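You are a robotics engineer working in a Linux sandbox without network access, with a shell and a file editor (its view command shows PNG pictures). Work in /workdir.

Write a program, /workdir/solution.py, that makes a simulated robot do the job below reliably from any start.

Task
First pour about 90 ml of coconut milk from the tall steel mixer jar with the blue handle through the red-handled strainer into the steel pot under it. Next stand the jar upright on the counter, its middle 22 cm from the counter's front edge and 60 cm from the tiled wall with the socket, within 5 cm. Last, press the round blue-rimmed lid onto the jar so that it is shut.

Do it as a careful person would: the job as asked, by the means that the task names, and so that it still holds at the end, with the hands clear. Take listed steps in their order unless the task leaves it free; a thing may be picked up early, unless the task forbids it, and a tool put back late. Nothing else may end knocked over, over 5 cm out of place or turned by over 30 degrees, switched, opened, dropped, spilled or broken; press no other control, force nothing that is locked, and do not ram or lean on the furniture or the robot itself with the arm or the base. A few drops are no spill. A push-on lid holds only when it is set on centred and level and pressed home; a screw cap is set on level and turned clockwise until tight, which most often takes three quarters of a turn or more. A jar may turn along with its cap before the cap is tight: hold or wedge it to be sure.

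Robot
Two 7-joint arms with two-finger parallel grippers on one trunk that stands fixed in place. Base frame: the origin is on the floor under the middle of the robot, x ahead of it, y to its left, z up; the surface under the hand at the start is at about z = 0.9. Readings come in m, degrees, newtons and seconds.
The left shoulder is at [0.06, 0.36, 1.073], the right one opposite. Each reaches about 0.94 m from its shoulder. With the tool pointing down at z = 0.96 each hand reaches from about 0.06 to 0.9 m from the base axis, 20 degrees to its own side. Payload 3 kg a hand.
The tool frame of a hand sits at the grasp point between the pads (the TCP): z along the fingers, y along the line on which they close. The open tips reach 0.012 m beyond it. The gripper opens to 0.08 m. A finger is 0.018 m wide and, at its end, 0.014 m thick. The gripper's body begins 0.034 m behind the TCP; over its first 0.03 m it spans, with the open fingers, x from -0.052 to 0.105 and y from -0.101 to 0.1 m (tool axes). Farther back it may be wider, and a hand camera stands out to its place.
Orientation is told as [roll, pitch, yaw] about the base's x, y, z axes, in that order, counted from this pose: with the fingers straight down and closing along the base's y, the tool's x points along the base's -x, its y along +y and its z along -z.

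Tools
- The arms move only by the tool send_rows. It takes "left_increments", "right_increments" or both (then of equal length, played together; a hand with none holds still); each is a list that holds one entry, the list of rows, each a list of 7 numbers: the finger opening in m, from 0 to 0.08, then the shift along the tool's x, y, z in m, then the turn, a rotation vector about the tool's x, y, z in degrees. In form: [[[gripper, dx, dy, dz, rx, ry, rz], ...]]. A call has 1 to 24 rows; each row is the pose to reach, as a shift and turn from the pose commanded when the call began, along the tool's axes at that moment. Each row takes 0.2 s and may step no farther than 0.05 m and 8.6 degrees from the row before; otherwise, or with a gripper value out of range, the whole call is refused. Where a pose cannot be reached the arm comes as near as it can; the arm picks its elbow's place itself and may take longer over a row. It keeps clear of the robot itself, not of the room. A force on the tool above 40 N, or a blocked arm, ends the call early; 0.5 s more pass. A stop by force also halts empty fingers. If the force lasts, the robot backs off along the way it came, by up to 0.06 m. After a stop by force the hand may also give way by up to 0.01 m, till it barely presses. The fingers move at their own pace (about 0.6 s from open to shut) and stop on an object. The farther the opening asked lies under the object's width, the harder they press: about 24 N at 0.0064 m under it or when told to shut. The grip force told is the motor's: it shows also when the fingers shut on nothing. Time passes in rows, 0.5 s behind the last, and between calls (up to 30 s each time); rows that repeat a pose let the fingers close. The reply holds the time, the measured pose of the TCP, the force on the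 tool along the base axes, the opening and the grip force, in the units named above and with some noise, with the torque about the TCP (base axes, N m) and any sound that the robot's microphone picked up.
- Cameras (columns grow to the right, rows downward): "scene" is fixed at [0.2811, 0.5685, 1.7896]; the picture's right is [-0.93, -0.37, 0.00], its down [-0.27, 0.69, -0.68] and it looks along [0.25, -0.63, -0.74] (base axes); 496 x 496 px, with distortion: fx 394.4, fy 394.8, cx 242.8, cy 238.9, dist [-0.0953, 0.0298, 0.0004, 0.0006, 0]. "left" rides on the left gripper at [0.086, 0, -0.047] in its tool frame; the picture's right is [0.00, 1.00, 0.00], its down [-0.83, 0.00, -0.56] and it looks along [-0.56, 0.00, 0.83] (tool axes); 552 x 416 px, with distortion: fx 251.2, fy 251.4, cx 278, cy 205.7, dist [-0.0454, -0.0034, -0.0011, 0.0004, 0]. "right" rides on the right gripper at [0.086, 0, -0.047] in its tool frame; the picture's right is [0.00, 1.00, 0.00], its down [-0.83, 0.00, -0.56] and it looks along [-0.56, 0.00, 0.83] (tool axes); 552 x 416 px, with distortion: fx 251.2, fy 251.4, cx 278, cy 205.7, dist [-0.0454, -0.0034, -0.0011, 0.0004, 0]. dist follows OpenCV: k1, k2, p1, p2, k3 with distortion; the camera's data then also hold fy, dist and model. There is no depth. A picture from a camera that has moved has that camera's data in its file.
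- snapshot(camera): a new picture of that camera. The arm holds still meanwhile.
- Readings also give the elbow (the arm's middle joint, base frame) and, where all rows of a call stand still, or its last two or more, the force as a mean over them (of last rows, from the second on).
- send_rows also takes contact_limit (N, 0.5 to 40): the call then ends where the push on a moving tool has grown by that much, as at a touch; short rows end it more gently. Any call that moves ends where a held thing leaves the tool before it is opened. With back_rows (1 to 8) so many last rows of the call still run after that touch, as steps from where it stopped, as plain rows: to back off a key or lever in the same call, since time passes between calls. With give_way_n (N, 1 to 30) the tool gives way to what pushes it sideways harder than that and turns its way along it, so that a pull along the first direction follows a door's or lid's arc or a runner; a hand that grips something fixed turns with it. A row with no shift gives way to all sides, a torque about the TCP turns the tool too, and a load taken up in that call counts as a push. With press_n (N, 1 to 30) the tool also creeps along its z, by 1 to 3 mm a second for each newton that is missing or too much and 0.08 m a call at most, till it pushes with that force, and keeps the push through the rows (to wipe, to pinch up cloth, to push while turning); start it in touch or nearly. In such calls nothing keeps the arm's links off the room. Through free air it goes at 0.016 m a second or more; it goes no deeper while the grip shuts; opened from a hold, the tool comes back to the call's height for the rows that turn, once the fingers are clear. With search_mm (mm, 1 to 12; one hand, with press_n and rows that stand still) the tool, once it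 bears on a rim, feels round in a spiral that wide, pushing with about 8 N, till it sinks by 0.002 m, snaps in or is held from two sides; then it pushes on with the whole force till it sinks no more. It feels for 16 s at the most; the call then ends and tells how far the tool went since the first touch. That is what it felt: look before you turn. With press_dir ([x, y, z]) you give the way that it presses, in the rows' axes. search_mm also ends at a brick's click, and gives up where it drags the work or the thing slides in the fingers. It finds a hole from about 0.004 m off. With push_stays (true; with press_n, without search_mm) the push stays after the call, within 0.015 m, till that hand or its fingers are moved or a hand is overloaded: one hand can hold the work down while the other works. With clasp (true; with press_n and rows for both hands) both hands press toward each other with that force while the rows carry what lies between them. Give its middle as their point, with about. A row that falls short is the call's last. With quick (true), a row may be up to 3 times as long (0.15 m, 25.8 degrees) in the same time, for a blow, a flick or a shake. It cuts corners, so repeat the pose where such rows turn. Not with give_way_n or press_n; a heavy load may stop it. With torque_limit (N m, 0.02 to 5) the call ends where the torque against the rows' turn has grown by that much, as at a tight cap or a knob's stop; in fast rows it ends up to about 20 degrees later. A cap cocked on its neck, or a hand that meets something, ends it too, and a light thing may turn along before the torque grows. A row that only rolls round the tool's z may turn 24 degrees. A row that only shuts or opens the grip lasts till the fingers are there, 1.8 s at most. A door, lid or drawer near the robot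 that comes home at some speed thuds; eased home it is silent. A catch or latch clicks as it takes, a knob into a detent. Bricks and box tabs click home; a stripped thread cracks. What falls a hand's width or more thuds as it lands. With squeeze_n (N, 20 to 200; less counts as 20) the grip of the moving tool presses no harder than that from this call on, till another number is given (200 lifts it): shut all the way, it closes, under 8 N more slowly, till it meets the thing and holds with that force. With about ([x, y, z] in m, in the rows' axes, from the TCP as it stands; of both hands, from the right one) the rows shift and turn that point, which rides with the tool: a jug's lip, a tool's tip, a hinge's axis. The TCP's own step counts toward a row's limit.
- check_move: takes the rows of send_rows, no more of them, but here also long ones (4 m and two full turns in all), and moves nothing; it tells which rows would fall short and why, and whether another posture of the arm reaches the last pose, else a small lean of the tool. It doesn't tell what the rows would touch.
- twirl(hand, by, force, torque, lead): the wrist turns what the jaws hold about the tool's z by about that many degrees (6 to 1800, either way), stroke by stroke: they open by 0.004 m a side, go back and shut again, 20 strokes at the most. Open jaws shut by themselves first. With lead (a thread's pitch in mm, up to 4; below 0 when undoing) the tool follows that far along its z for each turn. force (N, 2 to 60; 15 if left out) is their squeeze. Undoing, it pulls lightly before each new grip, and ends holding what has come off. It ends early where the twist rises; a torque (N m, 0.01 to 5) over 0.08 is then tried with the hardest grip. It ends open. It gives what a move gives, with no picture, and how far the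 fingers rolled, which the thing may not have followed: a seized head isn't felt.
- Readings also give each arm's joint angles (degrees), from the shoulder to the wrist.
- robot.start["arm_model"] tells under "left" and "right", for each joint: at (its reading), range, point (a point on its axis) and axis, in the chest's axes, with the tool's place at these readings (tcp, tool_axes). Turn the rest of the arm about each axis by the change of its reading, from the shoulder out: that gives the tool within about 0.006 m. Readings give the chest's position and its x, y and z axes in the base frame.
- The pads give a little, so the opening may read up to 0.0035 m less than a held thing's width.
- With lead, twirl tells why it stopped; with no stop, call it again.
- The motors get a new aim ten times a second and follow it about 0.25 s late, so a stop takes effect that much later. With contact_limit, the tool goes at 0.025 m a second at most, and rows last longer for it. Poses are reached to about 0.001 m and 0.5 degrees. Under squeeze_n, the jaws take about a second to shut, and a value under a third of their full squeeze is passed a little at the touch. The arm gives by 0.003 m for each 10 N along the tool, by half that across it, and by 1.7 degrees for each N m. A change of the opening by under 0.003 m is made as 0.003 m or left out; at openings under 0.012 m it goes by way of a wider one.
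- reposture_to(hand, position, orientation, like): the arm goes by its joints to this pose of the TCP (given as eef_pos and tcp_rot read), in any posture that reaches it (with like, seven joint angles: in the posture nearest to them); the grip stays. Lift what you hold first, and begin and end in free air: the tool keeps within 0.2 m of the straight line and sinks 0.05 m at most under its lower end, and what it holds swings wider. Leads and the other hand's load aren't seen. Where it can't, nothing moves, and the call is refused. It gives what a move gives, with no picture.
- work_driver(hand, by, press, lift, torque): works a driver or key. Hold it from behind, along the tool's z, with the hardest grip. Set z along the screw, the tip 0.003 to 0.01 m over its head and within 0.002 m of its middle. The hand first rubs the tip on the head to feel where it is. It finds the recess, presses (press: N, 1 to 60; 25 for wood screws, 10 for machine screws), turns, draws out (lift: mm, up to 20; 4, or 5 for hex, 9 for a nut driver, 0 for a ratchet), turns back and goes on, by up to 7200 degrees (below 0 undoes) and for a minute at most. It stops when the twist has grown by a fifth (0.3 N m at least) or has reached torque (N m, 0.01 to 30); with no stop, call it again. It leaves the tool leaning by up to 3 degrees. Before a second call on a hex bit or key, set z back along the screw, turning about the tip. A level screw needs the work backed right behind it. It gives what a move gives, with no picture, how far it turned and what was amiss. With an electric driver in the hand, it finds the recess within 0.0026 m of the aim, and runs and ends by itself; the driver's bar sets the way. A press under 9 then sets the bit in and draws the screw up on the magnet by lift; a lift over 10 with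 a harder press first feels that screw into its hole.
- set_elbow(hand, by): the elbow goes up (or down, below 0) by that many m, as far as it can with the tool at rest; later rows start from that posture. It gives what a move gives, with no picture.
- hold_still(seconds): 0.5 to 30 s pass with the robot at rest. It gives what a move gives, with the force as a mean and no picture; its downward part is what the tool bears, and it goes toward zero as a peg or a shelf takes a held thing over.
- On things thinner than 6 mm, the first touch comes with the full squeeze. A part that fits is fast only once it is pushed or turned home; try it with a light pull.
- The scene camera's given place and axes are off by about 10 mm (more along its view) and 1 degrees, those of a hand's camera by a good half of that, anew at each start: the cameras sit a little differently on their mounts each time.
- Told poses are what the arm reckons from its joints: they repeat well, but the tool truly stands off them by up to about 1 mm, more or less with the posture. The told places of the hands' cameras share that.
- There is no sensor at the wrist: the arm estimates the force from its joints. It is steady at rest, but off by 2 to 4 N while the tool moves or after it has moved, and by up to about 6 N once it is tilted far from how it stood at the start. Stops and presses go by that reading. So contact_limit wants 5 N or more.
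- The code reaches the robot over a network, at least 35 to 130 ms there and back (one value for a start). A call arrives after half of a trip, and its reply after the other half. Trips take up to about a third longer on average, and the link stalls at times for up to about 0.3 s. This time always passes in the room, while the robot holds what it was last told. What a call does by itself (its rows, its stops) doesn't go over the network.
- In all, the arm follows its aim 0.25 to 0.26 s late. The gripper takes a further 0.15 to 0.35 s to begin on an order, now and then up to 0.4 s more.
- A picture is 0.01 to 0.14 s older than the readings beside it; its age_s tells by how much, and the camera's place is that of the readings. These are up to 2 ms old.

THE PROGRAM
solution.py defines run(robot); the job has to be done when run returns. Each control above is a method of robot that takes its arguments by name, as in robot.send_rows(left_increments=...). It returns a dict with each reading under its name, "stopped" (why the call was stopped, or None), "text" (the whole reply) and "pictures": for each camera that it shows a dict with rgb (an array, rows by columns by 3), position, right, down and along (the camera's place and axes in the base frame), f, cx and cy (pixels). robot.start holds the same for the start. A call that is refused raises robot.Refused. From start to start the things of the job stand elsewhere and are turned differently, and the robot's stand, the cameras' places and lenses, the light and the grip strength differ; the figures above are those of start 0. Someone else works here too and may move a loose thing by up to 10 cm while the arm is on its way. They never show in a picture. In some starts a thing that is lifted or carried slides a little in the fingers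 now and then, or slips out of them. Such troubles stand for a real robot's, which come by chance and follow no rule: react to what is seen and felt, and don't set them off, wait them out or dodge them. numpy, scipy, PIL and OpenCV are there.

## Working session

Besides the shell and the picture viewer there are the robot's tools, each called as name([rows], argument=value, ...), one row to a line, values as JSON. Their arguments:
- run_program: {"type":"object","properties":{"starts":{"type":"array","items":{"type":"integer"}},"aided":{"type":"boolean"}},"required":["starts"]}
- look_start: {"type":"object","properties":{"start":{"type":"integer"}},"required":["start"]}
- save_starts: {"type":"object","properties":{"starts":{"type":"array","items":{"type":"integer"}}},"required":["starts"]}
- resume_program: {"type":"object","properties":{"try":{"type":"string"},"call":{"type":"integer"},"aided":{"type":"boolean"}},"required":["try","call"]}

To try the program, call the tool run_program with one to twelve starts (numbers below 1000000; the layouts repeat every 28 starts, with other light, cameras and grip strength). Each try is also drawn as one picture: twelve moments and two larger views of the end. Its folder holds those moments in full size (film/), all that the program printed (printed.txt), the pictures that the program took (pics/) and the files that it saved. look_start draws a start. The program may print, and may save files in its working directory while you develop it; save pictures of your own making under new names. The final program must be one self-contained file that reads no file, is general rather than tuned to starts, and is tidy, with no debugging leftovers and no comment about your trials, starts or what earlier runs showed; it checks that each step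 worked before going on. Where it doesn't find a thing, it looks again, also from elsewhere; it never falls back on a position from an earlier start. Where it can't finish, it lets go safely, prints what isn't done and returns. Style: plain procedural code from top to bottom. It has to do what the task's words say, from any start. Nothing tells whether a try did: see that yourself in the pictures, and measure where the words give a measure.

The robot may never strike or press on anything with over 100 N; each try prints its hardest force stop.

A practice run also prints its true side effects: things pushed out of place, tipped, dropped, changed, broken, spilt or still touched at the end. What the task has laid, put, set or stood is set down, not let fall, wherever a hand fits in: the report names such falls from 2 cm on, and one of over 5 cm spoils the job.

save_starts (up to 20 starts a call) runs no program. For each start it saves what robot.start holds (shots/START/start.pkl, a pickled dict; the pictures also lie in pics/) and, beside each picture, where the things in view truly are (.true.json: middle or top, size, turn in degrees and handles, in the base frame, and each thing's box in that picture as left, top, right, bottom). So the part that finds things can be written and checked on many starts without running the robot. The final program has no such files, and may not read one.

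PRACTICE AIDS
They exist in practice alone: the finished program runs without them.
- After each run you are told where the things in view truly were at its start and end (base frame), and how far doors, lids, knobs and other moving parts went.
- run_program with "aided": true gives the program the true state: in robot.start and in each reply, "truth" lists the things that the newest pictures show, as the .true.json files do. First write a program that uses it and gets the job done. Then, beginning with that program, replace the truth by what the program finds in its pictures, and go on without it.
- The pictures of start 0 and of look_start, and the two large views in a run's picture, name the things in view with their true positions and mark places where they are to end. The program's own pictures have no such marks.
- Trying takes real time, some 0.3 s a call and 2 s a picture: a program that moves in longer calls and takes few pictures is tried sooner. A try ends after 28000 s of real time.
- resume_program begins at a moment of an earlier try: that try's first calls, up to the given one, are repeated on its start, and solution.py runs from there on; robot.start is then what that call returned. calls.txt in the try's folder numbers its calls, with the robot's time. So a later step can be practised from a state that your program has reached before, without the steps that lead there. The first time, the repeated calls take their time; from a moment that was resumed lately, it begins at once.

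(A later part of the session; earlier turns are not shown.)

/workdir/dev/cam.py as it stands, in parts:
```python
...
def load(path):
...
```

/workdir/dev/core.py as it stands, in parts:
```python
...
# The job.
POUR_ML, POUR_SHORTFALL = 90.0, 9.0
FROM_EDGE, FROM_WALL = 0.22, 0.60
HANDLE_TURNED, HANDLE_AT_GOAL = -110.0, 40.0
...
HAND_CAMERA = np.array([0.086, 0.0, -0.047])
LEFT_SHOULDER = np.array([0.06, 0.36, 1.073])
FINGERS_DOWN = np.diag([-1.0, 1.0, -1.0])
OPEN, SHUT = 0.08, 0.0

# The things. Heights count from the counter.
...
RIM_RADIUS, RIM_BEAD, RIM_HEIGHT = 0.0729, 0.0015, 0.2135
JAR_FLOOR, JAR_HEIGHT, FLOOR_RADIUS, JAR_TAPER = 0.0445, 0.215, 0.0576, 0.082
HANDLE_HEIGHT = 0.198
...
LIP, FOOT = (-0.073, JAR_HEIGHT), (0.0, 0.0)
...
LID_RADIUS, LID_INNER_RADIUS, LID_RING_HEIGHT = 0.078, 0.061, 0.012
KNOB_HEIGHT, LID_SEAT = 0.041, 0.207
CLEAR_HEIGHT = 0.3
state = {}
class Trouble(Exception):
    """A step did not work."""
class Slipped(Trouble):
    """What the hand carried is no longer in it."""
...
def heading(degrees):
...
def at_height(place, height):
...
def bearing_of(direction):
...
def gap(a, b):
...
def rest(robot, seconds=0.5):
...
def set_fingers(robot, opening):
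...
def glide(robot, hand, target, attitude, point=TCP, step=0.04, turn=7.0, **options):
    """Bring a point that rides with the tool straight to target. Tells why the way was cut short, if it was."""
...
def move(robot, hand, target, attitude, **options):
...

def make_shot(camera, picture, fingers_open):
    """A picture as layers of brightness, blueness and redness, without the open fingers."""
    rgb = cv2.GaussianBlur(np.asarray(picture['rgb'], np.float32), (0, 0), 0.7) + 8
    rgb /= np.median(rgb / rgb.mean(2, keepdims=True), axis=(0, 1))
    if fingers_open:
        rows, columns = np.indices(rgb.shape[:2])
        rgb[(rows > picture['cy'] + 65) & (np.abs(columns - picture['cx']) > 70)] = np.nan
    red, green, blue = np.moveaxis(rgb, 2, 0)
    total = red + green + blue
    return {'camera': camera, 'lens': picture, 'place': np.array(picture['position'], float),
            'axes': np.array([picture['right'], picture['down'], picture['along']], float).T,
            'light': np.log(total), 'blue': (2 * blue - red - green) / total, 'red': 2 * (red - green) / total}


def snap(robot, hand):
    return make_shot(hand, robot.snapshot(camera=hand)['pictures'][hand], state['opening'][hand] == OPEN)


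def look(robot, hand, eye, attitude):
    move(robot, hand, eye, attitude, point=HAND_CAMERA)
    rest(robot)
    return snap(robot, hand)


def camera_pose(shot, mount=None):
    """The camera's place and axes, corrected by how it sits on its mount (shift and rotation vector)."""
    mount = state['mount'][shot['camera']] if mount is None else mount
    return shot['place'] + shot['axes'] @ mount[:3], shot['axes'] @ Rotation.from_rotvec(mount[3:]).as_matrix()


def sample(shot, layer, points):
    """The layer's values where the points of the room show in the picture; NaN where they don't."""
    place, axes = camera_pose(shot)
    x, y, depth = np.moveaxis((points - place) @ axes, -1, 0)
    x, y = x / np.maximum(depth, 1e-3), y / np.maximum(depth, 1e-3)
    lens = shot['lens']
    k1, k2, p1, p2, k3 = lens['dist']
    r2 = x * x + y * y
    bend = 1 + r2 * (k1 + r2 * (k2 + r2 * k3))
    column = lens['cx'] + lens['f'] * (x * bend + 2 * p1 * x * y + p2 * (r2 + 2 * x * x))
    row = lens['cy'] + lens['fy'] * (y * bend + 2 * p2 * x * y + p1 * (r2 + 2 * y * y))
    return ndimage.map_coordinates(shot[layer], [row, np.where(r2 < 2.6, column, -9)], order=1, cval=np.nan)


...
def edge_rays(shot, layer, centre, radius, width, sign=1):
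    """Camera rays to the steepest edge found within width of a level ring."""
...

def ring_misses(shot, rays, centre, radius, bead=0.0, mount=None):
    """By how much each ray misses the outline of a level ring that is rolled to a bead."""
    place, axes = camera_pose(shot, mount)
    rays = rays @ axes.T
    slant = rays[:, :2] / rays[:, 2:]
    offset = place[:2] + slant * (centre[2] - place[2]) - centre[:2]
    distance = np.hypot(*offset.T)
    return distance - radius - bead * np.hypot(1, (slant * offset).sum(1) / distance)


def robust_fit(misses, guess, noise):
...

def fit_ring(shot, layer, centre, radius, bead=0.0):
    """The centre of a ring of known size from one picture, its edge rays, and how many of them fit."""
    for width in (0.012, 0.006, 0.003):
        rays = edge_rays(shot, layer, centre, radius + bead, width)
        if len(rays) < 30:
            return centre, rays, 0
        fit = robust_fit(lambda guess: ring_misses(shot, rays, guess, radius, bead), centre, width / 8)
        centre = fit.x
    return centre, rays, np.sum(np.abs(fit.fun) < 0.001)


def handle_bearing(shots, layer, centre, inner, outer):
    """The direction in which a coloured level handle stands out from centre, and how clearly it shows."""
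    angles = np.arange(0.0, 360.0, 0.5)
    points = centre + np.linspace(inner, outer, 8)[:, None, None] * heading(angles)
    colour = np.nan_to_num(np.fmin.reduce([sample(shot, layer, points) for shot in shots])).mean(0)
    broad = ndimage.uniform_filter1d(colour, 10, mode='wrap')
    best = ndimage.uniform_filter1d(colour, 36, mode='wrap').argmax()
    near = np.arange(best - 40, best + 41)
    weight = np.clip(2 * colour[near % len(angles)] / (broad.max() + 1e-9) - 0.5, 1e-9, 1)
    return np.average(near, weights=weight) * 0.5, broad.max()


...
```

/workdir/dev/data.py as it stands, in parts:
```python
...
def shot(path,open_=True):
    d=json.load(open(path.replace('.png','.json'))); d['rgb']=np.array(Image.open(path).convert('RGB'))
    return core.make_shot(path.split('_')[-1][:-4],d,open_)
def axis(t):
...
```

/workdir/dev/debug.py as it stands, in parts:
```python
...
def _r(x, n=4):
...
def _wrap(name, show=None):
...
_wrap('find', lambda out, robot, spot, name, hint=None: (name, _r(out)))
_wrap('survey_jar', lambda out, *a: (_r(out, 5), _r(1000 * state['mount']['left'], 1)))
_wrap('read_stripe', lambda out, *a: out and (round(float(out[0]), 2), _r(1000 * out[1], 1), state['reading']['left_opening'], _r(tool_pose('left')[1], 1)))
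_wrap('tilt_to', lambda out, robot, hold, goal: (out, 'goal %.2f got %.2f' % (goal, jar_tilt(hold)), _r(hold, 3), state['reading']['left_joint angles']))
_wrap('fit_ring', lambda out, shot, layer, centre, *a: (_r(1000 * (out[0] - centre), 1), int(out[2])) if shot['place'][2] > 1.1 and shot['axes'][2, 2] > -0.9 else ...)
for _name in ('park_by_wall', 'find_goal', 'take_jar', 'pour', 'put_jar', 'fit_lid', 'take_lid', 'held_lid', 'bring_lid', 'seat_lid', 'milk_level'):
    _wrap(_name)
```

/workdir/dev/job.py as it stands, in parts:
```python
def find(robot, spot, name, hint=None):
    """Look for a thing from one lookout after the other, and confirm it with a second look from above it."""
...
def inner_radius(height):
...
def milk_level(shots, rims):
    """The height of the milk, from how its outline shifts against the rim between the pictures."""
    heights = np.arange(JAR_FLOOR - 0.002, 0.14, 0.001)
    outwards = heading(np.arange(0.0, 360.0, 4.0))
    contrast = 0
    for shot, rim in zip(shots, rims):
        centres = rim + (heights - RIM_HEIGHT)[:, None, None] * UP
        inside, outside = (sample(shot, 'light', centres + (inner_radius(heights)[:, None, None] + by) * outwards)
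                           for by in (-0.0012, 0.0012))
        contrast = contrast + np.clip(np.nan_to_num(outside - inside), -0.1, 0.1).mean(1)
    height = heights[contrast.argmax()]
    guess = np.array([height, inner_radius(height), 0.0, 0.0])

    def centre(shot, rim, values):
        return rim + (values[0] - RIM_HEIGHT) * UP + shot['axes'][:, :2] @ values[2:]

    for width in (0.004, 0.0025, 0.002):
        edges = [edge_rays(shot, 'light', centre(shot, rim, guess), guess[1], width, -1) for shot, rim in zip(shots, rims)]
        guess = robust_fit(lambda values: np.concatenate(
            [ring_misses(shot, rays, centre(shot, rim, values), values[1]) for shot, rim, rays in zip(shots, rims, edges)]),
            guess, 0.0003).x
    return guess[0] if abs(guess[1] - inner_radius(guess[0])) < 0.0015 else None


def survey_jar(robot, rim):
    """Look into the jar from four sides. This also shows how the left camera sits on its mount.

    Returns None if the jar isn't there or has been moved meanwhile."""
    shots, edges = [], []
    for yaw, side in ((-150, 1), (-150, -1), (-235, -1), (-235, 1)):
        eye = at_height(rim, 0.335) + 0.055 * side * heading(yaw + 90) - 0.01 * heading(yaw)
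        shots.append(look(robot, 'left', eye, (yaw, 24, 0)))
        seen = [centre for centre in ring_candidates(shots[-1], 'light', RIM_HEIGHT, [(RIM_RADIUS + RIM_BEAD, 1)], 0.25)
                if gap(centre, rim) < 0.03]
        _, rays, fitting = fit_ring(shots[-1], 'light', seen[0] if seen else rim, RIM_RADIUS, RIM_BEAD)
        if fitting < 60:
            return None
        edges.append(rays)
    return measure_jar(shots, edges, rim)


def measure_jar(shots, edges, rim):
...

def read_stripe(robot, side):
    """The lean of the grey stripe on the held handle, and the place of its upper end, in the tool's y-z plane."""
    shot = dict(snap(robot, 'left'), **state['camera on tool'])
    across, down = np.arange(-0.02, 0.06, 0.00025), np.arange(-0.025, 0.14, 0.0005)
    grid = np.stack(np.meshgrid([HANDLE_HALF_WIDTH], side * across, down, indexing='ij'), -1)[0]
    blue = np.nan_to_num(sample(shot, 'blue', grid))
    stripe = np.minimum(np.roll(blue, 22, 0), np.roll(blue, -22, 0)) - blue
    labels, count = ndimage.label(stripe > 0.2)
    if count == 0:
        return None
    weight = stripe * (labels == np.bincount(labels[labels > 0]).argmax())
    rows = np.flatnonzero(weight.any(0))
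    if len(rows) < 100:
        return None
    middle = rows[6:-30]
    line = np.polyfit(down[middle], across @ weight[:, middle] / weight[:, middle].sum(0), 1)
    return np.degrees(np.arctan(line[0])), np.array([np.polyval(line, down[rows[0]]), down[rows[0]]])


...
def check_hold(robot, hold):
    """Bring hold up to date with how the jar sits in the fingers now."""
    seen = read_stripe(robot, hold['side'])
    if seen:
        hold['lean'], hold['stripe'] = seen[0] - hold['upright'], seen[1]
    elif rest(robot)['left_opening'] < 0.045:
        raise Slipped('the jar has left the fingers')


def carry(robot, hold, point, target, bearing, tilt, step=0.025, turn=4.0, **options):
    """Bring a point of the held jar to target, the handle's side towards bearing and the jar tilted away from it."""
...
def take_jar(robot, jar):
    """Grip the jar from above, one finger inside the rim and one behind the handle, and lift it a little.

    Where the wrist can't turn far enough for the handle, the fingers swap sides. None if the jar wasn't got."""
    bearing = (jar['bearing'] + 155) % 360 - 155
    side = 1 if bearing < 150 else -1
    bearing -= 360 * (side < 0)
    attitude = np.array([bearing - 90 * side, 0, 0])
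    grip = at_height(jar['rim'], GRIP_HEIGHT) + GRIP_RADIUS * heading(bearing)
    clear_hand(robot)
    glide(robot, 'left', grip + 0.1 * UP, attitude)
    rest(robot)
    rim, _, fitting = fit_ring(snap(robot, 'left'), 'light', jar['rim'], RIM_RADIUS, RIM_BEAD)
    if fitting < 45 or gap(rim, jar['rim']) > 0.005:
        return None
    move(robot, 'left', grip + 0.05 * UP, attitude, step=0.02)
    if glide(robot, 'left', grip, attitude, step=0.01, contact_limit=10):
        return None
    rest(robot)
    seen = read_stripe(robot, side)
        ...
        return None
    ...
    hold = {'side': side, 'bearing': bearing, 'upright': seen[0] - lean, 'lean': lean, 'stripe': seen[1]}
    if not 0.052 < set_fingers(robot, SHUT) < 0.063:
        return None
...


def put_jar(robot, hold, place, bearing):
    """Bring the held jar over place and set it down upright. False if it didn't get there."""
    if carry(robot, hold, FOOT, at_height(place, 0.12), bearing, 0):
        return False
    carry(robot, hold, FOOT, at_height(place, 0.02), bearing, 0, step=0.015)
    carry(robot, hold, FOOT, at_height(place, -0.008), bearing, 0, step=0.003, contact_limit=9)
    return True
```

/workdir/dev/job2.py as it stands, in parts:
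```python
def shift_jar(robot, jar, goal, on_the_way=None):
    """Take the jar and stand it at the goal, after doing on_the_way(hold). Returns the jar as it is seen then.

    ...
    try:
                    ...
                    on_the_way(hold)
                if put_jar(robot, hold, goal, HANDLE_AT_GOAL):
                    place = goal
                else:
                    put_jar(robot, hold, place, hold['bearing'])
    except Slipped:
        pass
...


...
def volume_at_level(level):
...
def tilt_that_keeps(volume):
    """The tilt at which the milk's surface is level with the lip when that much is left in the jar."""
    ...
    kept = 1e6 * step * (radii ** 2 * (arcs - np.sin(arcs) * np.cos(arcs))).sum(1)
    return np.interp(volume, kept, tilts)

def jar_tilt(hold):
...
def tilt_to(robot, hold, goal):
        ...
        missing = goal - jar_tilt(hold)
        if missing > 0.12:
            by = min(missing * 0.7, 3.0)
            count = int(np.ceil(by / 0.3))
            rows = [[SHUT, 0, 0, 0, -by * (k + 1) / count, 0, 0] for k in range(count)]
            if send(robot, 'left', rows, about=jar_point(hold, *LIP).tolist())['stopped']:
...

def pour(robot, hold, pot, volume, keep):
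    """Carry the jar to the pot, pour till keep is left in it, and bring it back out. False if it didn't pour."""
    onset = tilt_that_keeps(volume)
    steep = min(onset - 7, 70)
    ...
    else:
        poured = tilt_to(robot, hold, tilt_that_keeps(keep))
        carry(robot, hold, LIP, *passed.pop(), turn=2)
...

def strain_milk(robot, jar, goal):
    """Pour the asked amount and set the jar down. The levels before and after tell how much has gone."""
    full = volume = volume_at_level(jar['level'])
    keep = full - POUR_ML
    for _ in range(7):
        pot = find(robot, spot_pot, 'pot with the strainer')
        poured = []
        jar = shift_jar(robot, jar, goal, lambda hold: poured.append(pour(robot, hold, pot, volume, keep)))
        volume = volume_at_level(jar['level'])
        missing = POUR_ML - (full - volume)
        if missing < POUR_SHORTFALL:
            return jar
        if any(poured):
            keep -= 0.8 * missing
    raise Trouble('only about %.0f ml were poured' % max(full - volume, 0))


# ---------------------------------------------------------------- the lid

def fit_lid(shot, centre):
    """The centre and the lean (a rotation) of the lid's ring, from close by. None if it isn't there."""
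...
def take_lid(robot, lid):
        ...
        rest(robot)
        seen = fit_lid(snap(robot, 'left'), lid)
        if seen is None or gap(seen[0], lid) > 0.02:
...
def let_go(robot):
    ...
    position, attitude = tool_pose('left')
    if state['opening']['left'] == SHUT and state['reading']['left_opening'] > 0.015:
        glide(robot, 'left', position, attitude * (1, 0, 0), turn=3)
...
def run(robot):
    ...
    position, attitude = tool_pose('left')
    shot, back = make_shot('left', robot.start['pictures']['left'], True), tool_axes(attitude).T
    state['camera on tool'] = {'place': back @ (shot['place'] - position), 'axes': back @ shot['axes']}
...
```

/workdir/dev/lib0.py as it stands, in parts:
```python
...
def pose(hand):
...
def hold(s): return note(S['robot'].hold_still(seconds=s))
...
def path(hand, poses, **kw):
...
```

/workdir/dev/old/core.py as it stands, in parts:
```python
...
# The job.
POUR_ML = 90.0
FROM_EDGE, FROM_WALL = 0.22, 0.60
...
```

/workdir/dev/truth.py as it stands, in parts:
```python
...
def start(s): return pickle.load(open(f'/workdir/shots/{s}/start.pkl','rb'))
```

```bash
cd /workdir/dev; python3 - <<'E'
c=open('core.py').read()
def rep(t,a,b,n=1):
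    assert t.count(a)>=1,a
    return t.replace(a,b) if n==0 else t.replace(a,b,n)
c=rep(c,"OPEN, SHUT = 0.08, 0.0\n","OPEN, ON_JAR, SHUT = 0.08, 0.047, 0.0\n")
c=rep(c,"KNOB_HEIGHT, LID_SEAT = 0.041, 0.207","KNOB_HEIGHT, LID_SEAT = 0.044, 0.207")
c=rep(c,"JAR_FLOOR, JAR_HEIGHT, FLOOR_RADIUS, JAR_TAPER = 0.0445, 0.215, 0.0576, 0.082","JAR_FLOOR, JAR_HEIGHT, FLOOR_RADIUS, JAR_TAPER = 0.0453, 0.215, 0.0577, 0.082\nMILK_HEAD = 0.5")
c=rep(c,'''def make_shot(camera, picture, fingers_open):
    """A picture as layers of brightness, blueness and redness, without the open fingers."""''','''def make_shot(picture, mount, hide_fingers):
    """A picture as layers of brightness, blueness and redness, with the camera's pose."""''')
c=rep(c,"    if fingers_open:\n","    if hide_fingers:\n")
c=rep(c,"return {'camera': camera, 'lens': picture,","return {'lens': picture, 'mount': mount,")
c=rep(c,'''def snap(robot, hand):
    return make_shot(hand, robot.snapshot(camera=hand)['pictures'][hand], state['opening'][hand] == OPEN)
''','''def snap(robot, hand, hide_fingers=True):
    picture = robot.snapshot(camera=hand)['pictures'][hand]
    return make_shot(picture, state['mount'][hand], hide_fingers and state['opening'][hand] == OPEN)
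''')
c=rep(c,'''def camera_pose(shot, mount=None):
    """The camera's place and axes, corrected by how it sits on its mount (shift and rotation vector)."""
    mount = state['mount'][shot['camera']] if mount is None else mount
    return shot['place'] + shot['axes'] @ mount[:3], shot['axes'] @ Rotation.from_rotvec(mount[3:]).as_matrix()
''','''def camera_pose(shot):
    """The camera's place and axes, corrected by how it sits on its mount (shift and rotation vector)."""
    shift, turn = shot['mount'][:3], Rotation.from_rotvec(shot['mount'][3:])
    return shot['place'] + shot['axes'] @ shift, shot['axes'] @ turn.as_matrix()
''')
c=rep(c,"def ring_misses(shot, rays, centre, radius, bead=0.0, mount=None):","def ring_misses(shot, rays, centre, radius, bead=0.0):")
c=rep(c,"camera_pose(shot, mount)","camera_pose(shot)")
c=c[:c.index("def fit_ring")]+'''def fit_rim(shot, rim):
    """The centre of the jar's rim from one picture, and how many points of its outline fit."""
    for width in (0.012, 0.006, 0.003):
        rays = edge_rays(shot, 'light', rim, RIM_RADIUS + RIM_BEAD, width)
        if len(rays) < 30:
            return rim, 0
        fit = robust_fit(lambda guess: ring_misses(shot, rays, guess, RIM_RADIUS, RIM_BEAD), rim, width / 8)
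        rim = fit.x
    return rim, np.sum(np.abs(fit.fun) < 0.001)


'''+c[c.index("def handle_bearing"):]
open('core.py','w').write(c)

j=open('job.py').read()
j=j[:j.index("def survey_jar")]+'''def measure_jar(shots, rim):
    """Fit the rim's place and the camera's mount to pictures from several sides. None if they don't agree."""
    def misses(values, edges):
        return [ring_misses(dict(shot, mount=values[2:]), rays, at_height(values, RIM_HEIGHT), RIM_RADIUS, RIM_BEAD)
                for shot, rays in zip(shots, edges)]

    values = np.r_[rim[:2], state['mount']['left']]
    for width in (0.024, 0.016, 0.008, 0.004, 0.003):
        edges = [edge_rays(shot, 'light', rim, RIM_RADIUS + RIM_BEAD, width) for shot in shots]
        values = robust_fit(lambda guess: np.concatenate([*misses(guess, edges), 0.05 * guess[2:]]), values, width / 6).x
        rim, shots = at_height(values, RIM_HEIGHT), [dict(shot, mount=values[2:]) for shot in shots]
    bearing, clearness = handle_bearing(shots, 'blue', at_height(rim, HANDLE_HEIGHT), 0.09, 0.115)
    fitting = min(np.sum(np.abs(miss) < 0.001) for miss in misses(values, edges))
    if fitting < 45 or clearness < 0.25 or np.abs(values[2:5]).max() > 0.02:
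        return None
    state['mount']['left'] = values[2:]
    return {'rim': rim, 'bearing': bearing, 'level': milk_level(shots, [fit_rim(shot, rim)[0] for shot in shots])}


def locate_jar(robot, hint=None):
    """Find the jar and look into it from four sides, with the wrist on the side of the shoulder."""
    for _ in range(4):
        hint = find(robot, spot_jar, 'jar', hint)
        home = bearing_of(LEFT_SHOULDER - hint) % 360 - 360
        move(robot, 'left', at_height(hint, 0.4) + 0.1 * heading(home), (home + 70, 24, 0), point=HAND_CAMERA)
        shots = []
        for yaw, side in ((home + 70, -1), (home + 70, 1), (home - 10, 1), (home - 10, -1)):
            eye = at_height(hint, 0.335) + 0.055 * side * heading(yaw + 90) - 0.01 * heading(yaw)
            shots.append(look(robot, 'left', eye, (yaw, 24, 0)))
        jar = measure_jar(shots, hint)
        if jar:
            return jar
    raise Trouble('the jar could not be measured')


'''+j[j.index("def read_stripe"):]
j=rep(j,"    return guess[0] if abs(guess[1] - inner_radius(guess[0])) < 0.0015 else None\n","    return guess[0]\n")
j=rep(j,"dict(snap(robot, 'left'), **state['camera on tool'])","dict(snap(robot, 'left', hide_fingers=False), **state['camera on tool'])")
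j=rep(j,'''    seen = read_stripe(robot, hold['side'])
    if seen:
        hold['lean'], hold['stripe'] = seen[0] - hold['upright'], seen[1]
    elif rest(robot)['left_opening'] < 0.045:
        raise Slipped('the jar has left the fingers')
''','''    if state['reading']['left_opening'] < 0.052 or 'left the tool' in str(state['reading']['stopped']):
        raise Slipped('the jar has left the fingers')
    seen = read_stripe(robot, hold['side'])
    if seen:
        hold['lean'], hold['stripe'] = seen[0] - hold['upright'], seen[1]
''')
j=rep(j,"rim, _, fitting = fit_ring(snap(robot, 'left'), 'light', jar['rim'], RIM_RADIUS, RIM_BEAD)","rim, fitting = fit_rim(snap(robot, 'left'), jar['rim'])")
j=rep(j,"set_fingers(robot, SHUT) < 0.063","set_fingers(robot, ON_JAR) < 0.063")
j=j[:j.index("def put_jar")]+'''def put_jar(robot, hold, place, bearing):
    """Bring the held jar over place and set it down upright."""
    problem = carry(robot, hold, FOOT, at_height(place, 0.12), bearing, 0)
    if problem:
        raise Trouble(problem)
    carry(robot, hold, FOOT, at_height(place, 0.02), bearing, 0, step=0.015)
    carry(robot, hold, FOOT, at_height(place, -0.008), bearing, 0, step=0.003, contact_limit=9)
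'''
open('job.py','w').write(j)

k=open('job2.py').read()
k=rep(k,'''                if put_jar(robot, hold, goal, HANDLE_AT_GOAL):
                    place = goal
                else:
                    put_jar(robot, hold, place, hold['bearing'])
''','''                place = goal
                put_jar(robot, hold, goal, HANDLE_AT_GOAL)
''')
k=rep(k,"    return np.interp(volume, kept, tilts)","    return np.interp(volume, kept, tilts) + MILK_HEAD")
k=rep(k,"if missing > 0.12:","if missing > 0.25:")
k=rep(k,"rows = [[SHUT, 0, 0, 0, -by","rows = [[ON_JAR, 0, 0, 0, -by")
k=rep(k,"state['opening']['left'] == SHUT and state['reading']['left_opening'] > 0.015","state['reading']['left_opening'] > state['opening']['left'] + 0.005")
k=rep(k,"make_shot('left', robot.start['pictures']['left'], True)","make_shot(robot.start['pictures']['left'], np.zeros(6), False)")
k=rep(k,"fit_lid(snap(robot, 'left'), lid)","fit_lid(snap(robot, 'left'), lid)")
open('job2.py','w').write(k)

d=open('debug.py').read()
d=rep(d,"_wrap('survey_jar',","_wrap('measure_jar',")
d=rep(d,"_wrap('fit_ring', lambda out, shot, layer, centre, *a: (_r(1000 * (out[0] - centre), 1), int(out[2]))","_wrap('fit_rim', lambda out, shot, centre: (_r(1000 * (out[0] - centre), 1), int(out[1]))")
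d=rep(d,", 'milk_level'):","):")
open('debug.py','w').write(d)
t=open('data.py').read()
t=rep(t,"return core.make_shot(path.split('_')[-1][:-4],d,open_)","return core.make_shot(d,core.state['mount'][path.split('_')[-1][:-4]],open_)")
open('data.py','w').write(t)
E
cat > t8.py <<'E'
from core import *; from data import *; import pickle,time
exec(open('job.py').read())
RR=pickle.load(open('levels.pkl','rb')); rng=np.random.default_rng(0); out=[]
for run,t,files,jar,m in RR[::2]:
    r=[]
    for e in (0.01,0.017,0.025):
        state['mount']['left']=np.zeros(6); shots=[shot(f) for f in files]; t0=time.time()
        j=measure_jar(shots,jar['rim']+e*heading(rng.uniform(0,360)))
        r.append(j and (round(1000*float(gap(j['rim'],jar['rim'])),1),round(1000*float(j['level']-jar['level']),1)))
    print(run[9:],r,end=' | ')
print(time.time()-t0)
from reach import d
for g in [(0.42,-0.22),(0.49,-0.12),(0.40,0.07),(0.5,-0.2),(0.33,0.12)]:
    hint=at_height(g,RIM_HEIGHT); home = bearing_of(LEFT_SHOULDER - hint) % 360 - 360
    back = np.clip(gap(hint, LEFT_SHOULDER) - 0.5, 0.03, 0.3); yaw = np.clip(bearing_of(hint - LEFT_SHOULDER), -45, 30)
    P=[(at_height(hint - back * heading(yaw), 0.45),(yaw, 22 - 80 * back, 0)),(at_height(hint, 0.4) + 0.1 * heading(home), (home + 70, 24, 0))]
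    P+=[(at_height(hint, 0.335) + 0.055 * side * heading(yaw + 90) - 0.01 * heading(yaw),(yaw,24,0)) for yaw, side in ((home + 70, -1), (home + 70, 1), (home - 10, 1), (home - 10, -1))]
    print(g,round(home),[max(d(a[0]*(1-s)+b[0]*s,np.array(a[1])*(1-s)+np.array(b[1])*s,HAND_CAMERA) for s in np.linspace(0,1,12)) for a,b in zip(P,P[1:])],d(*P[0],HAND_CAMERA))
E
python3 t8.py
```

```text
3 [(0.0, -0.0), (0.0, -0.0), (0.0, -0.0)] | 3 [(0.0, -0.0), (0.0, -0.0), (0.0, -0.0)] | 3 [(0.0, -0.0), (0.0, -0.0), (0.0, -0.0)] | 7 [(0.0, 0.0), (0.0, 0.0), (0.0, 0.0)] | 7 [(0.0, -0.0), (0.0, -0.0), (0.0, -0.0)] | 7 [(0.0, 0.1), (0.0, 0.1), (0.0, 0.1)] | 7 [(0.0, 0.0), (0.0, 0.0), (0.0, 0.0)] | 22 [(0.0, -0.0), (0.0, -0.0), None] | 22 [(0.0, -0.0), (0.0, -0.0), (0.0, -0.0)] | 22 [(0.1, -0.0), (0.1, -0.0), None] | 22 [(0.0, -0.2), (0.0, -0.2), (0.0, -0.2)] | 26 [(0.0, 0.0), (0.0, 0.0), (0.0, 0.0)] | 26 [(0.0, 0.0), (0.0, 0.0), None] | 26 [(0.0, 0.0), (0.0, 0.0), (0.0, 0.0)] | 26 [(0.0, -0.0), (0.0, -0.0), (0.0, -0.0)] | 39 [(0.0, 0.0), (0.0, 0.0), (0.0, 0.0)] | 39 [(0.0, 0.0), (0.0, 0.0), None] | 39 [(0.0, 0.0), (0.0, 0.0), None] | 14 [(0.0, 0.0), (0.0, 0.0), (0.0, 0.0)] | 14 [(0.0, -0.0), (0.0, -0.0), (0.0, -0.0)] | 0.14029598236083984
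(0.42, -0.22) -238 [0.695, 0.572, 0.671, 0.671, 0.541] 0.679
(0.49, -0.12) -228 [0.685, 0.539, 0.637, 0.637, 0.507] 0.683
(0.4, 0.07) -220 [0.635, 0.41, 0.471, 0.471, 0.348] 0.635
(0.5, -0.2) -232 [0.693, 0.598, 0.697, 0.697, 0.567] 0.674
(0.33, 0.12) -222 [0.575, 0.373, 0.408, 0.408, 0.294] 0.575
```

```bash
cd /workdir/dev; python3 - <<'E'
def rep(t,a,b):
    assert t.count(a)==1,(a,t.count(a))
    return t.replace(a,b)
c=open('core.py').read()
c=rep(c,"MILK_HEAD = 0.5","MILK_HEAD = 0.7")
c=rep(c,"POUR_ML, POUR_SHORTFALL = 90.0, 9.0","POUR_ML = 90.0")
c=rep(c,'''    move(robot, hand, eye, attitude, point=HAND_CAMERA)
    rest(robot)
''','''    """A picture from that place of the camera, or from as near to it as the arm gets."""
    glide(robot, hand, np.array(eye, float), np.array(attitude, float), HAND_CAMERA)
    if state['reading']['stopped']:
        raise Trouble(state['reading']['stopped'])
    rest(robot)
''')
open('core.py','w').write(c)
j=open('job.py').read()
j=rep(j,"- 0.5, 0.03, 0.3)","- 0.47, 0.03, 0.4)")
open('job.py','w').write(j)
k=open('job2.py').read()
k=k[:k.index("def strain_milk")]+'''def strain_milk(robot, jar, goal):
    """Pour the asked amount and set the jar down.

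    The level before gives the tilt. The level after is a rough check, as the outline of shallow milk is blurred;
    in doubt the same tilt is held once more, which can't pour too much."""
    full = volume_at_level(jar['level'])
    pours = []
    for _ in range(6):
        pot = find(robot, spot_pot, 'pot with the strainer')
        jar = shift_jar(robot, jar, goal, lambda hold: pours.append(pour(robot, hold, pot, full)))
        gone = full - volume_at_level(jar['level'])
        if sum(pours) > (0 if gone > 0.6 * POUR_ML else 1):
            return jar
    raise Trouble('the jar could not be tilted over the strainer')


'''+k[k.index("# ---------------------------------------------------------------- the lid"):]
k=rep(k,'''def pour(robot, hold, pot, volume, keep):
    """Carry the jar to the pot, pour till keep is left in it, and bring it back out. False if it didn't pour."""
    onset = tilt_that_keeps(volume)''','''def pour(robot, hold, pot, full):
    """Carry the jar to the pot, pour, and bring it back out. False if the pour wasn't completed."""
    onset = tilt_that_keeps(full)''')
k=rep(k,"tilt_that_keeps(keep))","tilt_that_keeps(full - POUR_ML))")
open('job2.py','w').write(k)
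E
cat > cal.py <<'E'


def strain_milk(robot, jar, goal):
    out = ['%.2f' % (1000 * jar['level'])]
    full = volume_at_level(jar['level'])
    real = tilt_to
    for angle in tilt_that_keeps(full) + np.array([0.7, 1.5, 2.3]):
        got = []
        def fixed(robot, hold, goal):
            ok = real(robot, hold, angle); got.append(jar_tilt(hold)); return ok
        globals()['tilt_to'] = fixed
        for _ in range(4):
            pot = find(robot, spot_pot, 'pot with the strainer')
            jar = shift_jar(robot, jar, goal, lambda hold: pour(robot, hold, pot, full))
            if got: break
        out.append('%s:%.2f' % (_r(got, 2), 1000 * jar['level']))
    print(*out)
    return jar
E
cat core.py job.py job2.py debug.py cal.py > ../solution.py; python3 -c "import ast;ast.parse(open('../solution.py').read())"
```

```text
(no output)
```

run_program(starts=[2,4,9,10,13,16,19,21], aided=true)

```text
start 2: the program ran to its end; ended at 484 s after 361 calls; force stops 0; side effects: jar tipped; picture: runs/020_start2/film.png
truly, at the start (base frame, m): mixer jar middle [0.429, -0.006, 1.008], turned -109.0 degrees; steel pot middle [0.813, 0.161, 0.95], turned -90.0 degrees; black granite counter top [0.7, 0.1, 0.9], turned -90.0 degrees; steel tumbler middle [0.644, -0.287, 0.953], turned -90.0 degrees; chilli paste bowl middle [0.535, 0.297, 0.918], turned -90.0 degrees; square bowl middle [0.641, 0.317, 0.932], turned -78.0 degrees; mixer jar lid middle [0.36, 0.2, 0.925], turned -90.0 degrees; square plate middle [0.596, 0.356, 0.908], turned -85.0 degrees; strainer middle [0.747, 0.106, 0.976], turned -139.0 degrees; mixer speed dial middle [0.824, -0.156, 0.989], turned to -0.0 degrees (shut 0.0, open 105.0); peeled garlic clove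 middle [0.51, -0.428, 0.908]; garlic bowl middle [0.52, -0.43, 0.912], turned -90.0 degrees; peeled garlic clove middle [0.53, -0.431, 0.908]; coconut pulp middle [0.811, 0.16, 0.967]; mixer coupler middle [0.928, -0.202, 1.084], turned to -0.0 degrees (shut 0.0, open 360.0); mixer cord middle [0.797, -0.323, 0.918]
truly, at the end (base frame, m): mixer jar middle [1.091, -0.077, 0.993], turned -48.0 degrees; steel pot middle [0.811, 0.162, 0.95], turned -89.0 degrees; black granite counter top [0.7, 0.1, 0.9], turned -90.0 degrees; strainer middle [0.746, 0.107, 0.976], turned -138.0 degrees; coconut pulp middle [0.806, 0.165, 0.967]; square bowl middle [0.641, 0.317, 0.932], turned -78.0 degrees; mixer plug middle [0.56, -0.673, 1.11], turned -180.0 degrees; peeled garlic clove middle [0.51, -0.428, 0.908]; garlic bowl middle [0.52, -0.43, 0.912], turned -90.0 degrees; peeled garlic clove middle [0.53, -0.431, 0.908]; square plate middle [0.596, 0.356, 0.908], turned -85.0 degrees; chilli paste bowl middle [0.535, 0.297, 0.918], turned -90.0 degrees; teaspoon middle [0.8, 0.465, 0.907], turned -6.0 degrees; steel tumbler middle [0.644, -0.287, 0.953], turned -90.0 degrees; steel bowl middle [0.8, 0.575, 0.928], turned -90.0 degrees; mixer jar lid middle [0.36, 0.2, 0.925], turned -90.0 degrees
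truly, parts that move: mixer speed dial turns from 0 (shut) to 105 (open) degrees: -0 at the start, -0 to -0 on the way, 0 at the end; mixer coupler turns from 0 (shut) to 360 (open) degrees: -0 at the start, -0 to -0 on the way, -0 at the end; socket switch turns from -8 (shut) to 8 (open) degrees: 8 at the start, 8 to 8 on the way, 8 at the end; mixer reset button slides from 0 (shut) to 3 (open) mm: -0 at the start, -0 to -0 on the way, -0 at the end
Not done: pouring the milk, standing the jar at its place, shutting the jar (the jar could not be measured).

start 4: the program ran to its end; ended at 501 s after 367 calls; force stops 0; side effects: none; picture: runs/020_start4/film.png
truly, at the start (base frame, m): mixer jar middle [0.423, -0.017, 1.008], turned -158.0 degrees; steel pot middle [0.813, 0.161, 0.95], turned -90.0 degrees; black granite counter top [0.7, 0.1, 0.9], turned -90.0 degrees; chilli paste bowl middle [0.535, 0.297, 0.918], turned -90.0 degrees; mixer jar lid middle [0.36, 0.2, 0.925], turned -90.0 degrees; square bowl middle [0.641, 0.317, 0.932], turned -79.0 degrees; square plate middle [0.596, 0.356, 0.908], turned -85.0 degrees; strainer middle [0.747, 0.106, 0.976], turned -139.0 degrees; steel tumbler middle [0.644, -0.287, 0.953], turned -90.0 degrees
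truly, at the end (base frame, m): mixer jar middle [0.441, -0.082, 1.008], turned 40.0 degrees; steel pot middle [0.813, 0.161, 0.95], turned -90.0 degrees; black granite counter top [0.7, 0.1, 0.9], turned -90.0 degrees; mixer jar lid middle [0.422, -0.098, 1.132], turned -90.0 degrees; peeled garlic clove middle [0.51, -0.428, 0.908]; mixer plug middle [0.56, -0.673, 1.11], turned 180.0 degrees; garlic bowl middle [0.52, -0.43, 0.912], turned -90.0 degrees; peeled garlic clove middle [0.53, -0.431, 0.908]; steel tumbler middle [0.644, -0.287, 0.953], turned -90.0 degrees
truly, parts that move: socket switch turns from -8 (shut) to 8 (open) degrees: 8 at the start, 8 to 8 on the way, 8 at the end; mixer speed dial turns from 0 (shut) to 105 (open) degrees: -0 at the start, -0 to -0 on the way, -0 at the end; jar safety pin slides from 0 (shut) to 4 (open) mm: -0 at the start, -0 to -0 on the way, -0 at the end; mixer reset button slides from 0 (shut) to 3 (open) mm: -0 at the start, -0 to -0 on the way, -0 at the end; mixer coupler turns from 0 (shut) to 360 (open) degrees: -0 at the start, -0 to -0 on the way, -0 at the end
59.49 [77.05]:59.04 [77.93]:56.12 [78.65]:55.02

start 9: the program ran to its end; ended at 506 s after 372 calls; force stops 0; side effects: none; picture: runs/020_start9/film.png
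truly, at the start (base frame, m): mixer jar middle [0.404, 0.002, 1.008], turned -171.0 degrees; steel pot middle [0.813, 0.161, 0.95], turned -90.0 degrees; black granite counter top [0.7, 0.1, 0.9], turned -90.0 degrees; steel tumbler middle [0.644, -0.287, 0.953], turned -90.0 degrees; mixer speed dial middle [0.824, -0.156, 0.989], turned to -0.0 degrees (shut 0.0, open 105.0); mixer coupler middle [0.928, -0.202, 1.084], turned to -0.0 degrees (shut 0.0, open 360.0); chilli paste bowl middle [0.535, 0.297, 0.918], turned -90.0 degrees; mixer jar lid middle [0.36, 0.2, 0.925], turned -90.0 degrees; square bowl middle [0.641, 0.317, 0.932], turned -79.0 degrees; peeled garlic clove middle [0.53, -0.431, 0.908]; mixer cord middle [0.797, -0.323, 0.918]; garlic bowl middle [0.52, -0.43, 0.912], turned -90.0 degrees; peeled garlic clove middle [0.51, -0.428, 0.908]; square plate middle [0.596, 0.356, 0.908], turned -85.0 degrees
truly, at the end (base frame, m): mixer jar middle [0.438, -0.086, 1.008], turned 40.0 degrees; steel pot middle [0.813, 0.161, 0.95], turned -90.0 degrees; black granite counter top [0.7, 0.1, 0.9], turned -90.0 degrees; mixer jar lid middle [0.419, -0.103, 1.132], turned -90.0 degrees; socket switch middle [0.482, -0.68, 1.109], turned to 8.0 degrees (shut -8.0, open 8.0); mixer plug middle [0.56, -0.673, 1.11], turned 180.0 degrees; peeled garlic clove middle [0.51, -0.428, 0.908]; garlic bowl middle [0.52, -0.43, 0.912], turned -90.0 degrees; peeled garlic clove middle [0.53, -0.431, 0.908]; top right counter unit drawer middle [0.453, -0.445, 0.779], slid to 0.0 (shut 0.0, open 0.475); steel tumbler middle [0.644, -0.287, 0.953], turned -90.0 degrees
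truly, parts that move: mixer speed dial turns from 0 (shut) to 105 (open) degrees: -0 at the start, -0 to -0 on the way, -0 at the end; mixer coupler turns from 0 (shut) to 360 (open) degrees: -0 at the start, -0 to -0 on the way, -0 at the end; socket switch turns from -8 (shut) to 8 (open) degrees: 8 at the start, 8 to 8 on the way, 8 at the end; mixer reset button slides from 0 (shut) to 3 (open) mm: -0 at the start, -0 to -0 on the way, -0 at the end; top right counter unit drawer slides from 0 (shut) to 475 (open) mm: 0 at the start, 0 to 0 on the way, 0 at the end
59.16 [77.48]:56.30 [78.06]:55.46 [78.8]:53.96

start 10: the program ran to its end; ended at 435 s after 321 calls; force stops 0; side effects: none; picture: runs/020_start10/film.png
truly, at the start (base frame, m): mixer jar middle [0.444, 0.013, 1.008], turned -92.0 degrees; steel pot middle [0.863, 0.211, 0.95], turned -90.0 degrees; black granite counter top [0.75, 0.15, 0.9], turned -90.0 degrees; mixer jar lid middle [0.41, 0.25, 0.925], turned -90.0 degrees; chilli paste bowl middle [0.585, 0.347, 0.918], turned -90.0 degrees; steel tumbler middle [0.694, -0.237, 0.953], turned -90.0 degrees; square bowl middle [0.691, 0.367, 0.932], turned -79.0 degrees; square plate middle [0.646, 0.406, 0.908], turned -85.0 degrees
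truly, at the end (base frame, m): mixer jar middle [0.49, -0.039, 1.008], turned 41.0 degrees; steel pot middle [0.863, 0.211, 0.95], turned -90.0 degrees; black granite counter top [0.75, 0.15, 0.9], turned -90.0 degrees; mixer jar lid middle [0.471, -0.055, 1.132], turned -90.0 degrees; socket switch middle [0.532, -0.63, 1.109], turned to 8.0 degrees (shut -8.0, open 8.0); peeled garlic clove middle [0.56, -0.379, 0.908]; mixer plug middle [0.61, -0.623, 1.11], turned 180.0 degrees; garlic bowl middle [0.57, -0.38, 0.912], turned -90.0 degrees; peeled garlic clove middle [0.58, -0.381, 0.908]; top right counter unit drawer middle [0.503, -0.395, 0.779], slid to 0.0 (shut 0.0, open 0.475)
truly, parts that move: top right counter unit drawer slides from 0 (shut) to 475 (open) mm: 0 at the start, 0 to 0 on the way, 0 at the end; socket switch turns from -8 (shut) to 8 (open) degrees: 8 at the start, 8 to 8 on the way, 8 at the end; mixer speed dial turns from 0 (shut) to 105 (open) degrees: -0 at the start, -0 to -0 on the way, -0 at the end; mixer reset button slides from 0 (shut) to 3 (open) mm: -0 at the start, -0 to -0 on the way, -0 at the end; mixer coupler turns from 0 (shut) to 360 (open) degrees: -0 at the start, -0 to -0 on the way, -0 at the end
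59.04 [77.74]:57.87 [77.9]:55.54 [78.98]:55.05

start 13: the program ran to its end; ended at 338 s after 253 calls; force stops 0; side effects: jar tipped; picture: runs/020_start13/film.png
truly, at the start (base frame, m): mixer jar middle [0.41, -0.022, 1.008], turned -109.0 degrees; steel pot middle [0.813, 0.161, 0.95], turned -90.0 degrees; black granite counter top [0.7, 0.1, 0.9], turned -90.0 degrees; chilli paste bowl middle [0.535, 0.297, 0.918], turned -90.0 degrees; square bowl middle [0.641, 0.317, 0.932], turned -78.0 degrees; square plate middle [0.596, 0.356, 0.908], turned -85.0 degrees; strainer middle [0.747, 0.106, 0.976], turned -139.0 degrees; mixer jar lid middle [0.36, 0.2, 0.925], turned -90.0 degrees; steel tumbler middle [0.644, -0.287, 0.953], turned -90.0 degrees
truly, at the end (base frame, m): mixer jar middle [0.594, 0.04, 0.994], turned 28.0 degrees; steel pot middle [0.813, 0.161, 0.95], turned -90.0 degrees; black granite counter top [0.7, 0.1, 0.9], turned -90.0 degrees; socket switch middle [0.482, -0.68, 1.109], turned to 8.0 degrees (shut -8.0, open 8.0); peeled garlic clove middle [0.51, -0.428, 0.908]; mixer plug middle [0.56, -0.673, 1.11], turned -180.0 degrees; garlic bowl middle [0.52, -0.43, 0.912], turned -90.0 degrees; peeled garlic clove middle [0.53, -0.431, 0.908]; steel tumbler middle [0.644, -0.287, 0.953], turned -90.0 degrees
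truly, parts that move: socket switch turns from -8 (shut) to 8 (open) degrees: 8 at the start, 8 to 8 on the way, 8 at the end; mixer speed dial turns from 0 (shut) to 105 (open) degrees: -0 at the start, -0 to -0 on the way, -0 at the end; mixer reset button slides from 0 (shut) to 3 (open) mm: -0 at the start, -0 to -0 on the way, -0 at the end; mixer coupler turns from 0 (shut) to 360 (open) degrees: -0 at the start, -0 to -0 on the way, -0 at the end
Not done: pouring the milk, standing the jar at its place, shutting the jar (the jar is nowhere to be seen).

start 16: the program ran to its end; ended at 427 s after 320 calls; force stops 0; side effects: none; picture: runs/020_start16/film.png
truly, at the start (base frame, m): mixer jar middle [0.416, 0.011, 1.008], turned -72.0 degrees; steel pot middle [0.813, 0.211, 0.95], turned -90.0 degrees; black granite counter top [0.7, 0.15, 0.9], turned -90.0 degrees; chilli paste bowl middle [0.535, 0.347, 0.918], turned -90.0 degrees; square bowl middle [0.641, 0.367, 0.932], turned -79.0 degrees; square plate middle [0.596, 0.406, 0.908], turned -85.0 degrees; strainer middle [0.747, 0.156, 0.976], turned -139.0 degrees; steel tumbler middle [0.644, -0.237, 0.953], turned -90.0 degrees; mixer jar lid middle [0.36, 0.25, 0.925], turned -90.0 degrees; coconut pulp middle [0.811, 0.21, 0.967]
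truly, at the end (base frame, m): mixer jar middle [0.443, -0.034, 1.008], turned 40.0 degrees; steel pot middle [0.813, 0.211, 0.95], turned -90.0 degrees; black granite counter top [0.7, 0.15, 0.9], turned -90.0 degrees; mixer jar lid middle [0.424, -0.05, 1.132], turned -90.0 degrees; mixer plug middle [0.56, -0.623, 1.11], turned 180.0 degrees; peeled garlic clove middle [0.51, -0.378, 0.908]; garlic bowl middle [0.52, -0.38, 0.912], turned -90.0 degrees; peeled garlic clove middle [0.53, -0.381, 0.908]; top right counter unit drawer middle [0.453, -0.395, 0.779], slid to 0.0 (shut 0.0, open 0.475); steel tumbler middle [0.644, -0.237, 0.953], turned -90.0 degrees
truly, parts that move: top right counter unit drawer slides from 0 (shut) to 475 (open) mm: 0 at the start, 0 to 0 on the way, 0 at the end; socket switch turns from -8 (shut) to 8 (open) degrees: 8 at the start, 8 to 8 on the way, 8 at the end; mixer speed dial turns from 0 (shut) to 105 (open) degrees: -0 at the start, -0 to -0 on the way, -0 at the end; mixer reset button slides from 0 (shut) to 3 (open) mm: -0 at the start, -0 to -0 on the way, -0 at the end; mixer coupler turns from 0 (shut) to 360 (open) degrees: -0 at the start, -0 to -0 on the way, -0 at the end
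59.84 [77.23]:58.83 [77.92]:55.95 [78.53]:54.91

start 19: the program ran to its end; ended at 458 s after 325 calls; force stops 0; side effects: none; picture: runs/020_start19/film.png
truly, at the start (base frame, m): mixer jar middle [0.429, -0.1, 1.008], turned 0.0 degrees; steel pot middle [0.813, 0.061, 0.95], turned -90.0 degrees; black granite counter top [0.7, 0.0, 0.9], turned -90.0 degrees; steel tumbler middle [0.644, -0.387, 0.953], turned -90.0 degrees; chilli paste bowl middle [0.535, 0.197, 0.918], turned -90.0 degrees; mixer jar lid middle [0.36, 0.1, 0.925], turned -90.0 degrees; mixer speed dial middle [0.824, -0.256, 0.989], turned to -0.0 degrees (shut 0.0, open 105.0); peeled garlic clove middle [0.51, -0.528, 0.908]
truly, at the end (base frame, m): mixer jar middle [0.443, -0.197, 1.008], turned 41.0 degrees; steel pot middle [0.813, 0.061, 0.95], turned -90.0 degrees; black granite counter top [0.7, 0.0, 0.9], turned -90.0 degrees; mixer jar lid middle [0.424, -0.213, 1.132], turned -90.0 degrees; socket switch middle [0.482, -0.78, 1.109], turned to 8.0 degrees (shut -8.0, open 8.0); mixer plug middle [0.56, -0.773, 1.11], turned 180.0 degrees; peeled garlic clove middle [0.51, -0.528, 0.908]; garlic bowl middle [0.52, -0.53, 0.912], turned -90.0 degrees; peeled garlic clove middle [0.53, -0.531, 0.908]; steel tumbler middle [0.644, -0.387, 0.953], turned -90.0 degrees
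truly, parts that move: mixer speed dial turns from 0 (shut) to 105 (open) degrees: -0 at the start, -0 to -0 on the way, -0 at the end; socket switch turns from -8 (shut) to 8 (open) degrees: 8 at the start, 8 to 8 on the way, 8 at the end; jar safety pin slides from 0 (shut) to 4 (open) mm: -0 at the start, -0 to -0 on the way, -0 at the end; mixer reset button slides from 0 (shut) to 3 (open) mm: -0 at the start, -0 to -0 on the way, -0 at the end; mixer coupler turns from 0 (shut) to 360 (open) degrees: -0 at the start, -0 to -0 on the way, -0 at the end
58.28 [77.57]:57.16 [78.64]:54.18 [79.04]:54.10

start 21: the program ran to its end; ended at 700 s after 499 calls; force stops 0; side effects: none; picture: runs/020_start21/film.png
truly, at the start (base frame, m): mixer jar middle [0.407, 0.07, 1.008], turned 12.0 degrees; steel pot middle [0.813, 0.211, 0.95], turned -90.0 degrees; black granite counter top [0.7, 0.15, 0.9], turned -90.0 degrees; steel tumbler middle [0.644, -0.237, 0.953], turned -90.0 degrees; mixer jar lid middle [0.36, 0.25, 0.925], turned -90.0 degrees; chilli paste bowl middle [0.535, 0.347, 0.918], turned -90.0 degrees; mixer speed dial middle [0.824, -0.106, 0.989], turned to -0.0 degrees (shut 0.0, open 105.0); square bowl middle [0.641, 0.367, 0.932], turned -78.0 degrees; mixer coupler middle [0.928, -0.152, 1.084], turned to -0.0 degrees (shut 0.0, open 360.0); square plate middle [0.596, 0.406, 0.908], turned -85.0 degrees; peeled garlic clove middle [0.51, -0.378, 0.908]; garlic bowl middle [0.52, -0.38, 0.912], turned -90.0 degrees; peeled garlic clove middle [0.53, -0.381, 0.908]; mixer cord middle [0.797, -0.273, 0.918]
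truly, at the end (base frame, m): mixer jar middle [0.438, -0.036, 1.008], turned 40.0 degrees; steel pot middle [0.813, 0.211, 0.95], turned -90.0 degrees; black granite counter top [0.7, 0.15, 0.9], turned -90.0 degrees; mixer jar lid middle [0.419, -0.052, 1.132], turned -91.0 degrees; socket switch middle [0.482, -0.63, 1.109], turned to 8.0 degrees (shut -8.0, open 8.0); mixer plug middle [0.56, -0.623, 1.11], turned -180.0 degrees; peeled garlic clove middle [0.51, -0.378, 0.908]; garlic bowl middle [0.52, -0.38, 0.912], turned -90.0 degrees; peeled garlic clove middle [0.53, -0.381, 0.908]; top right counter unit drawer middle [0.453, -0.395, 0.779], slid to 0.0 (shut 0.0, open 0.475); steel tumbler middle [0.644, -0.237, 0.953], turned -90.0 degrees
truly, parts that move: mixer speed dial turns from 0 (shut) to 105 (open) degrees: -0 at the start, -0 to -0 on the way, -0 at the end; mixer coupler turns from 0 (shut) to 360 (open) degrees: -0 at the start, -0 to -0 on the way, -0 at the end; top right counter unit drawer slides from 0 (shut) to 475 (open) mm: 0 at the start, 0 to 0 on the way, 0 at the end; socket switch turns from -8 (shut) to 8 (open) degrees: 8 at the start, 8 to 8 on the way, 8 at the end; mixer reset button slides from 0 (shut) to 3 (open) mm: -0 at the start, -0 to -0 on the way, -0 at the end; left counter cupboard door turns from 0 (shut) to 108 (open) degrees: 0 at the start, 0 to 0 on the way, 0 at the end
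59.53 [77.39]:57.17 [78.1]:57.15 [78.59]:54.65
```

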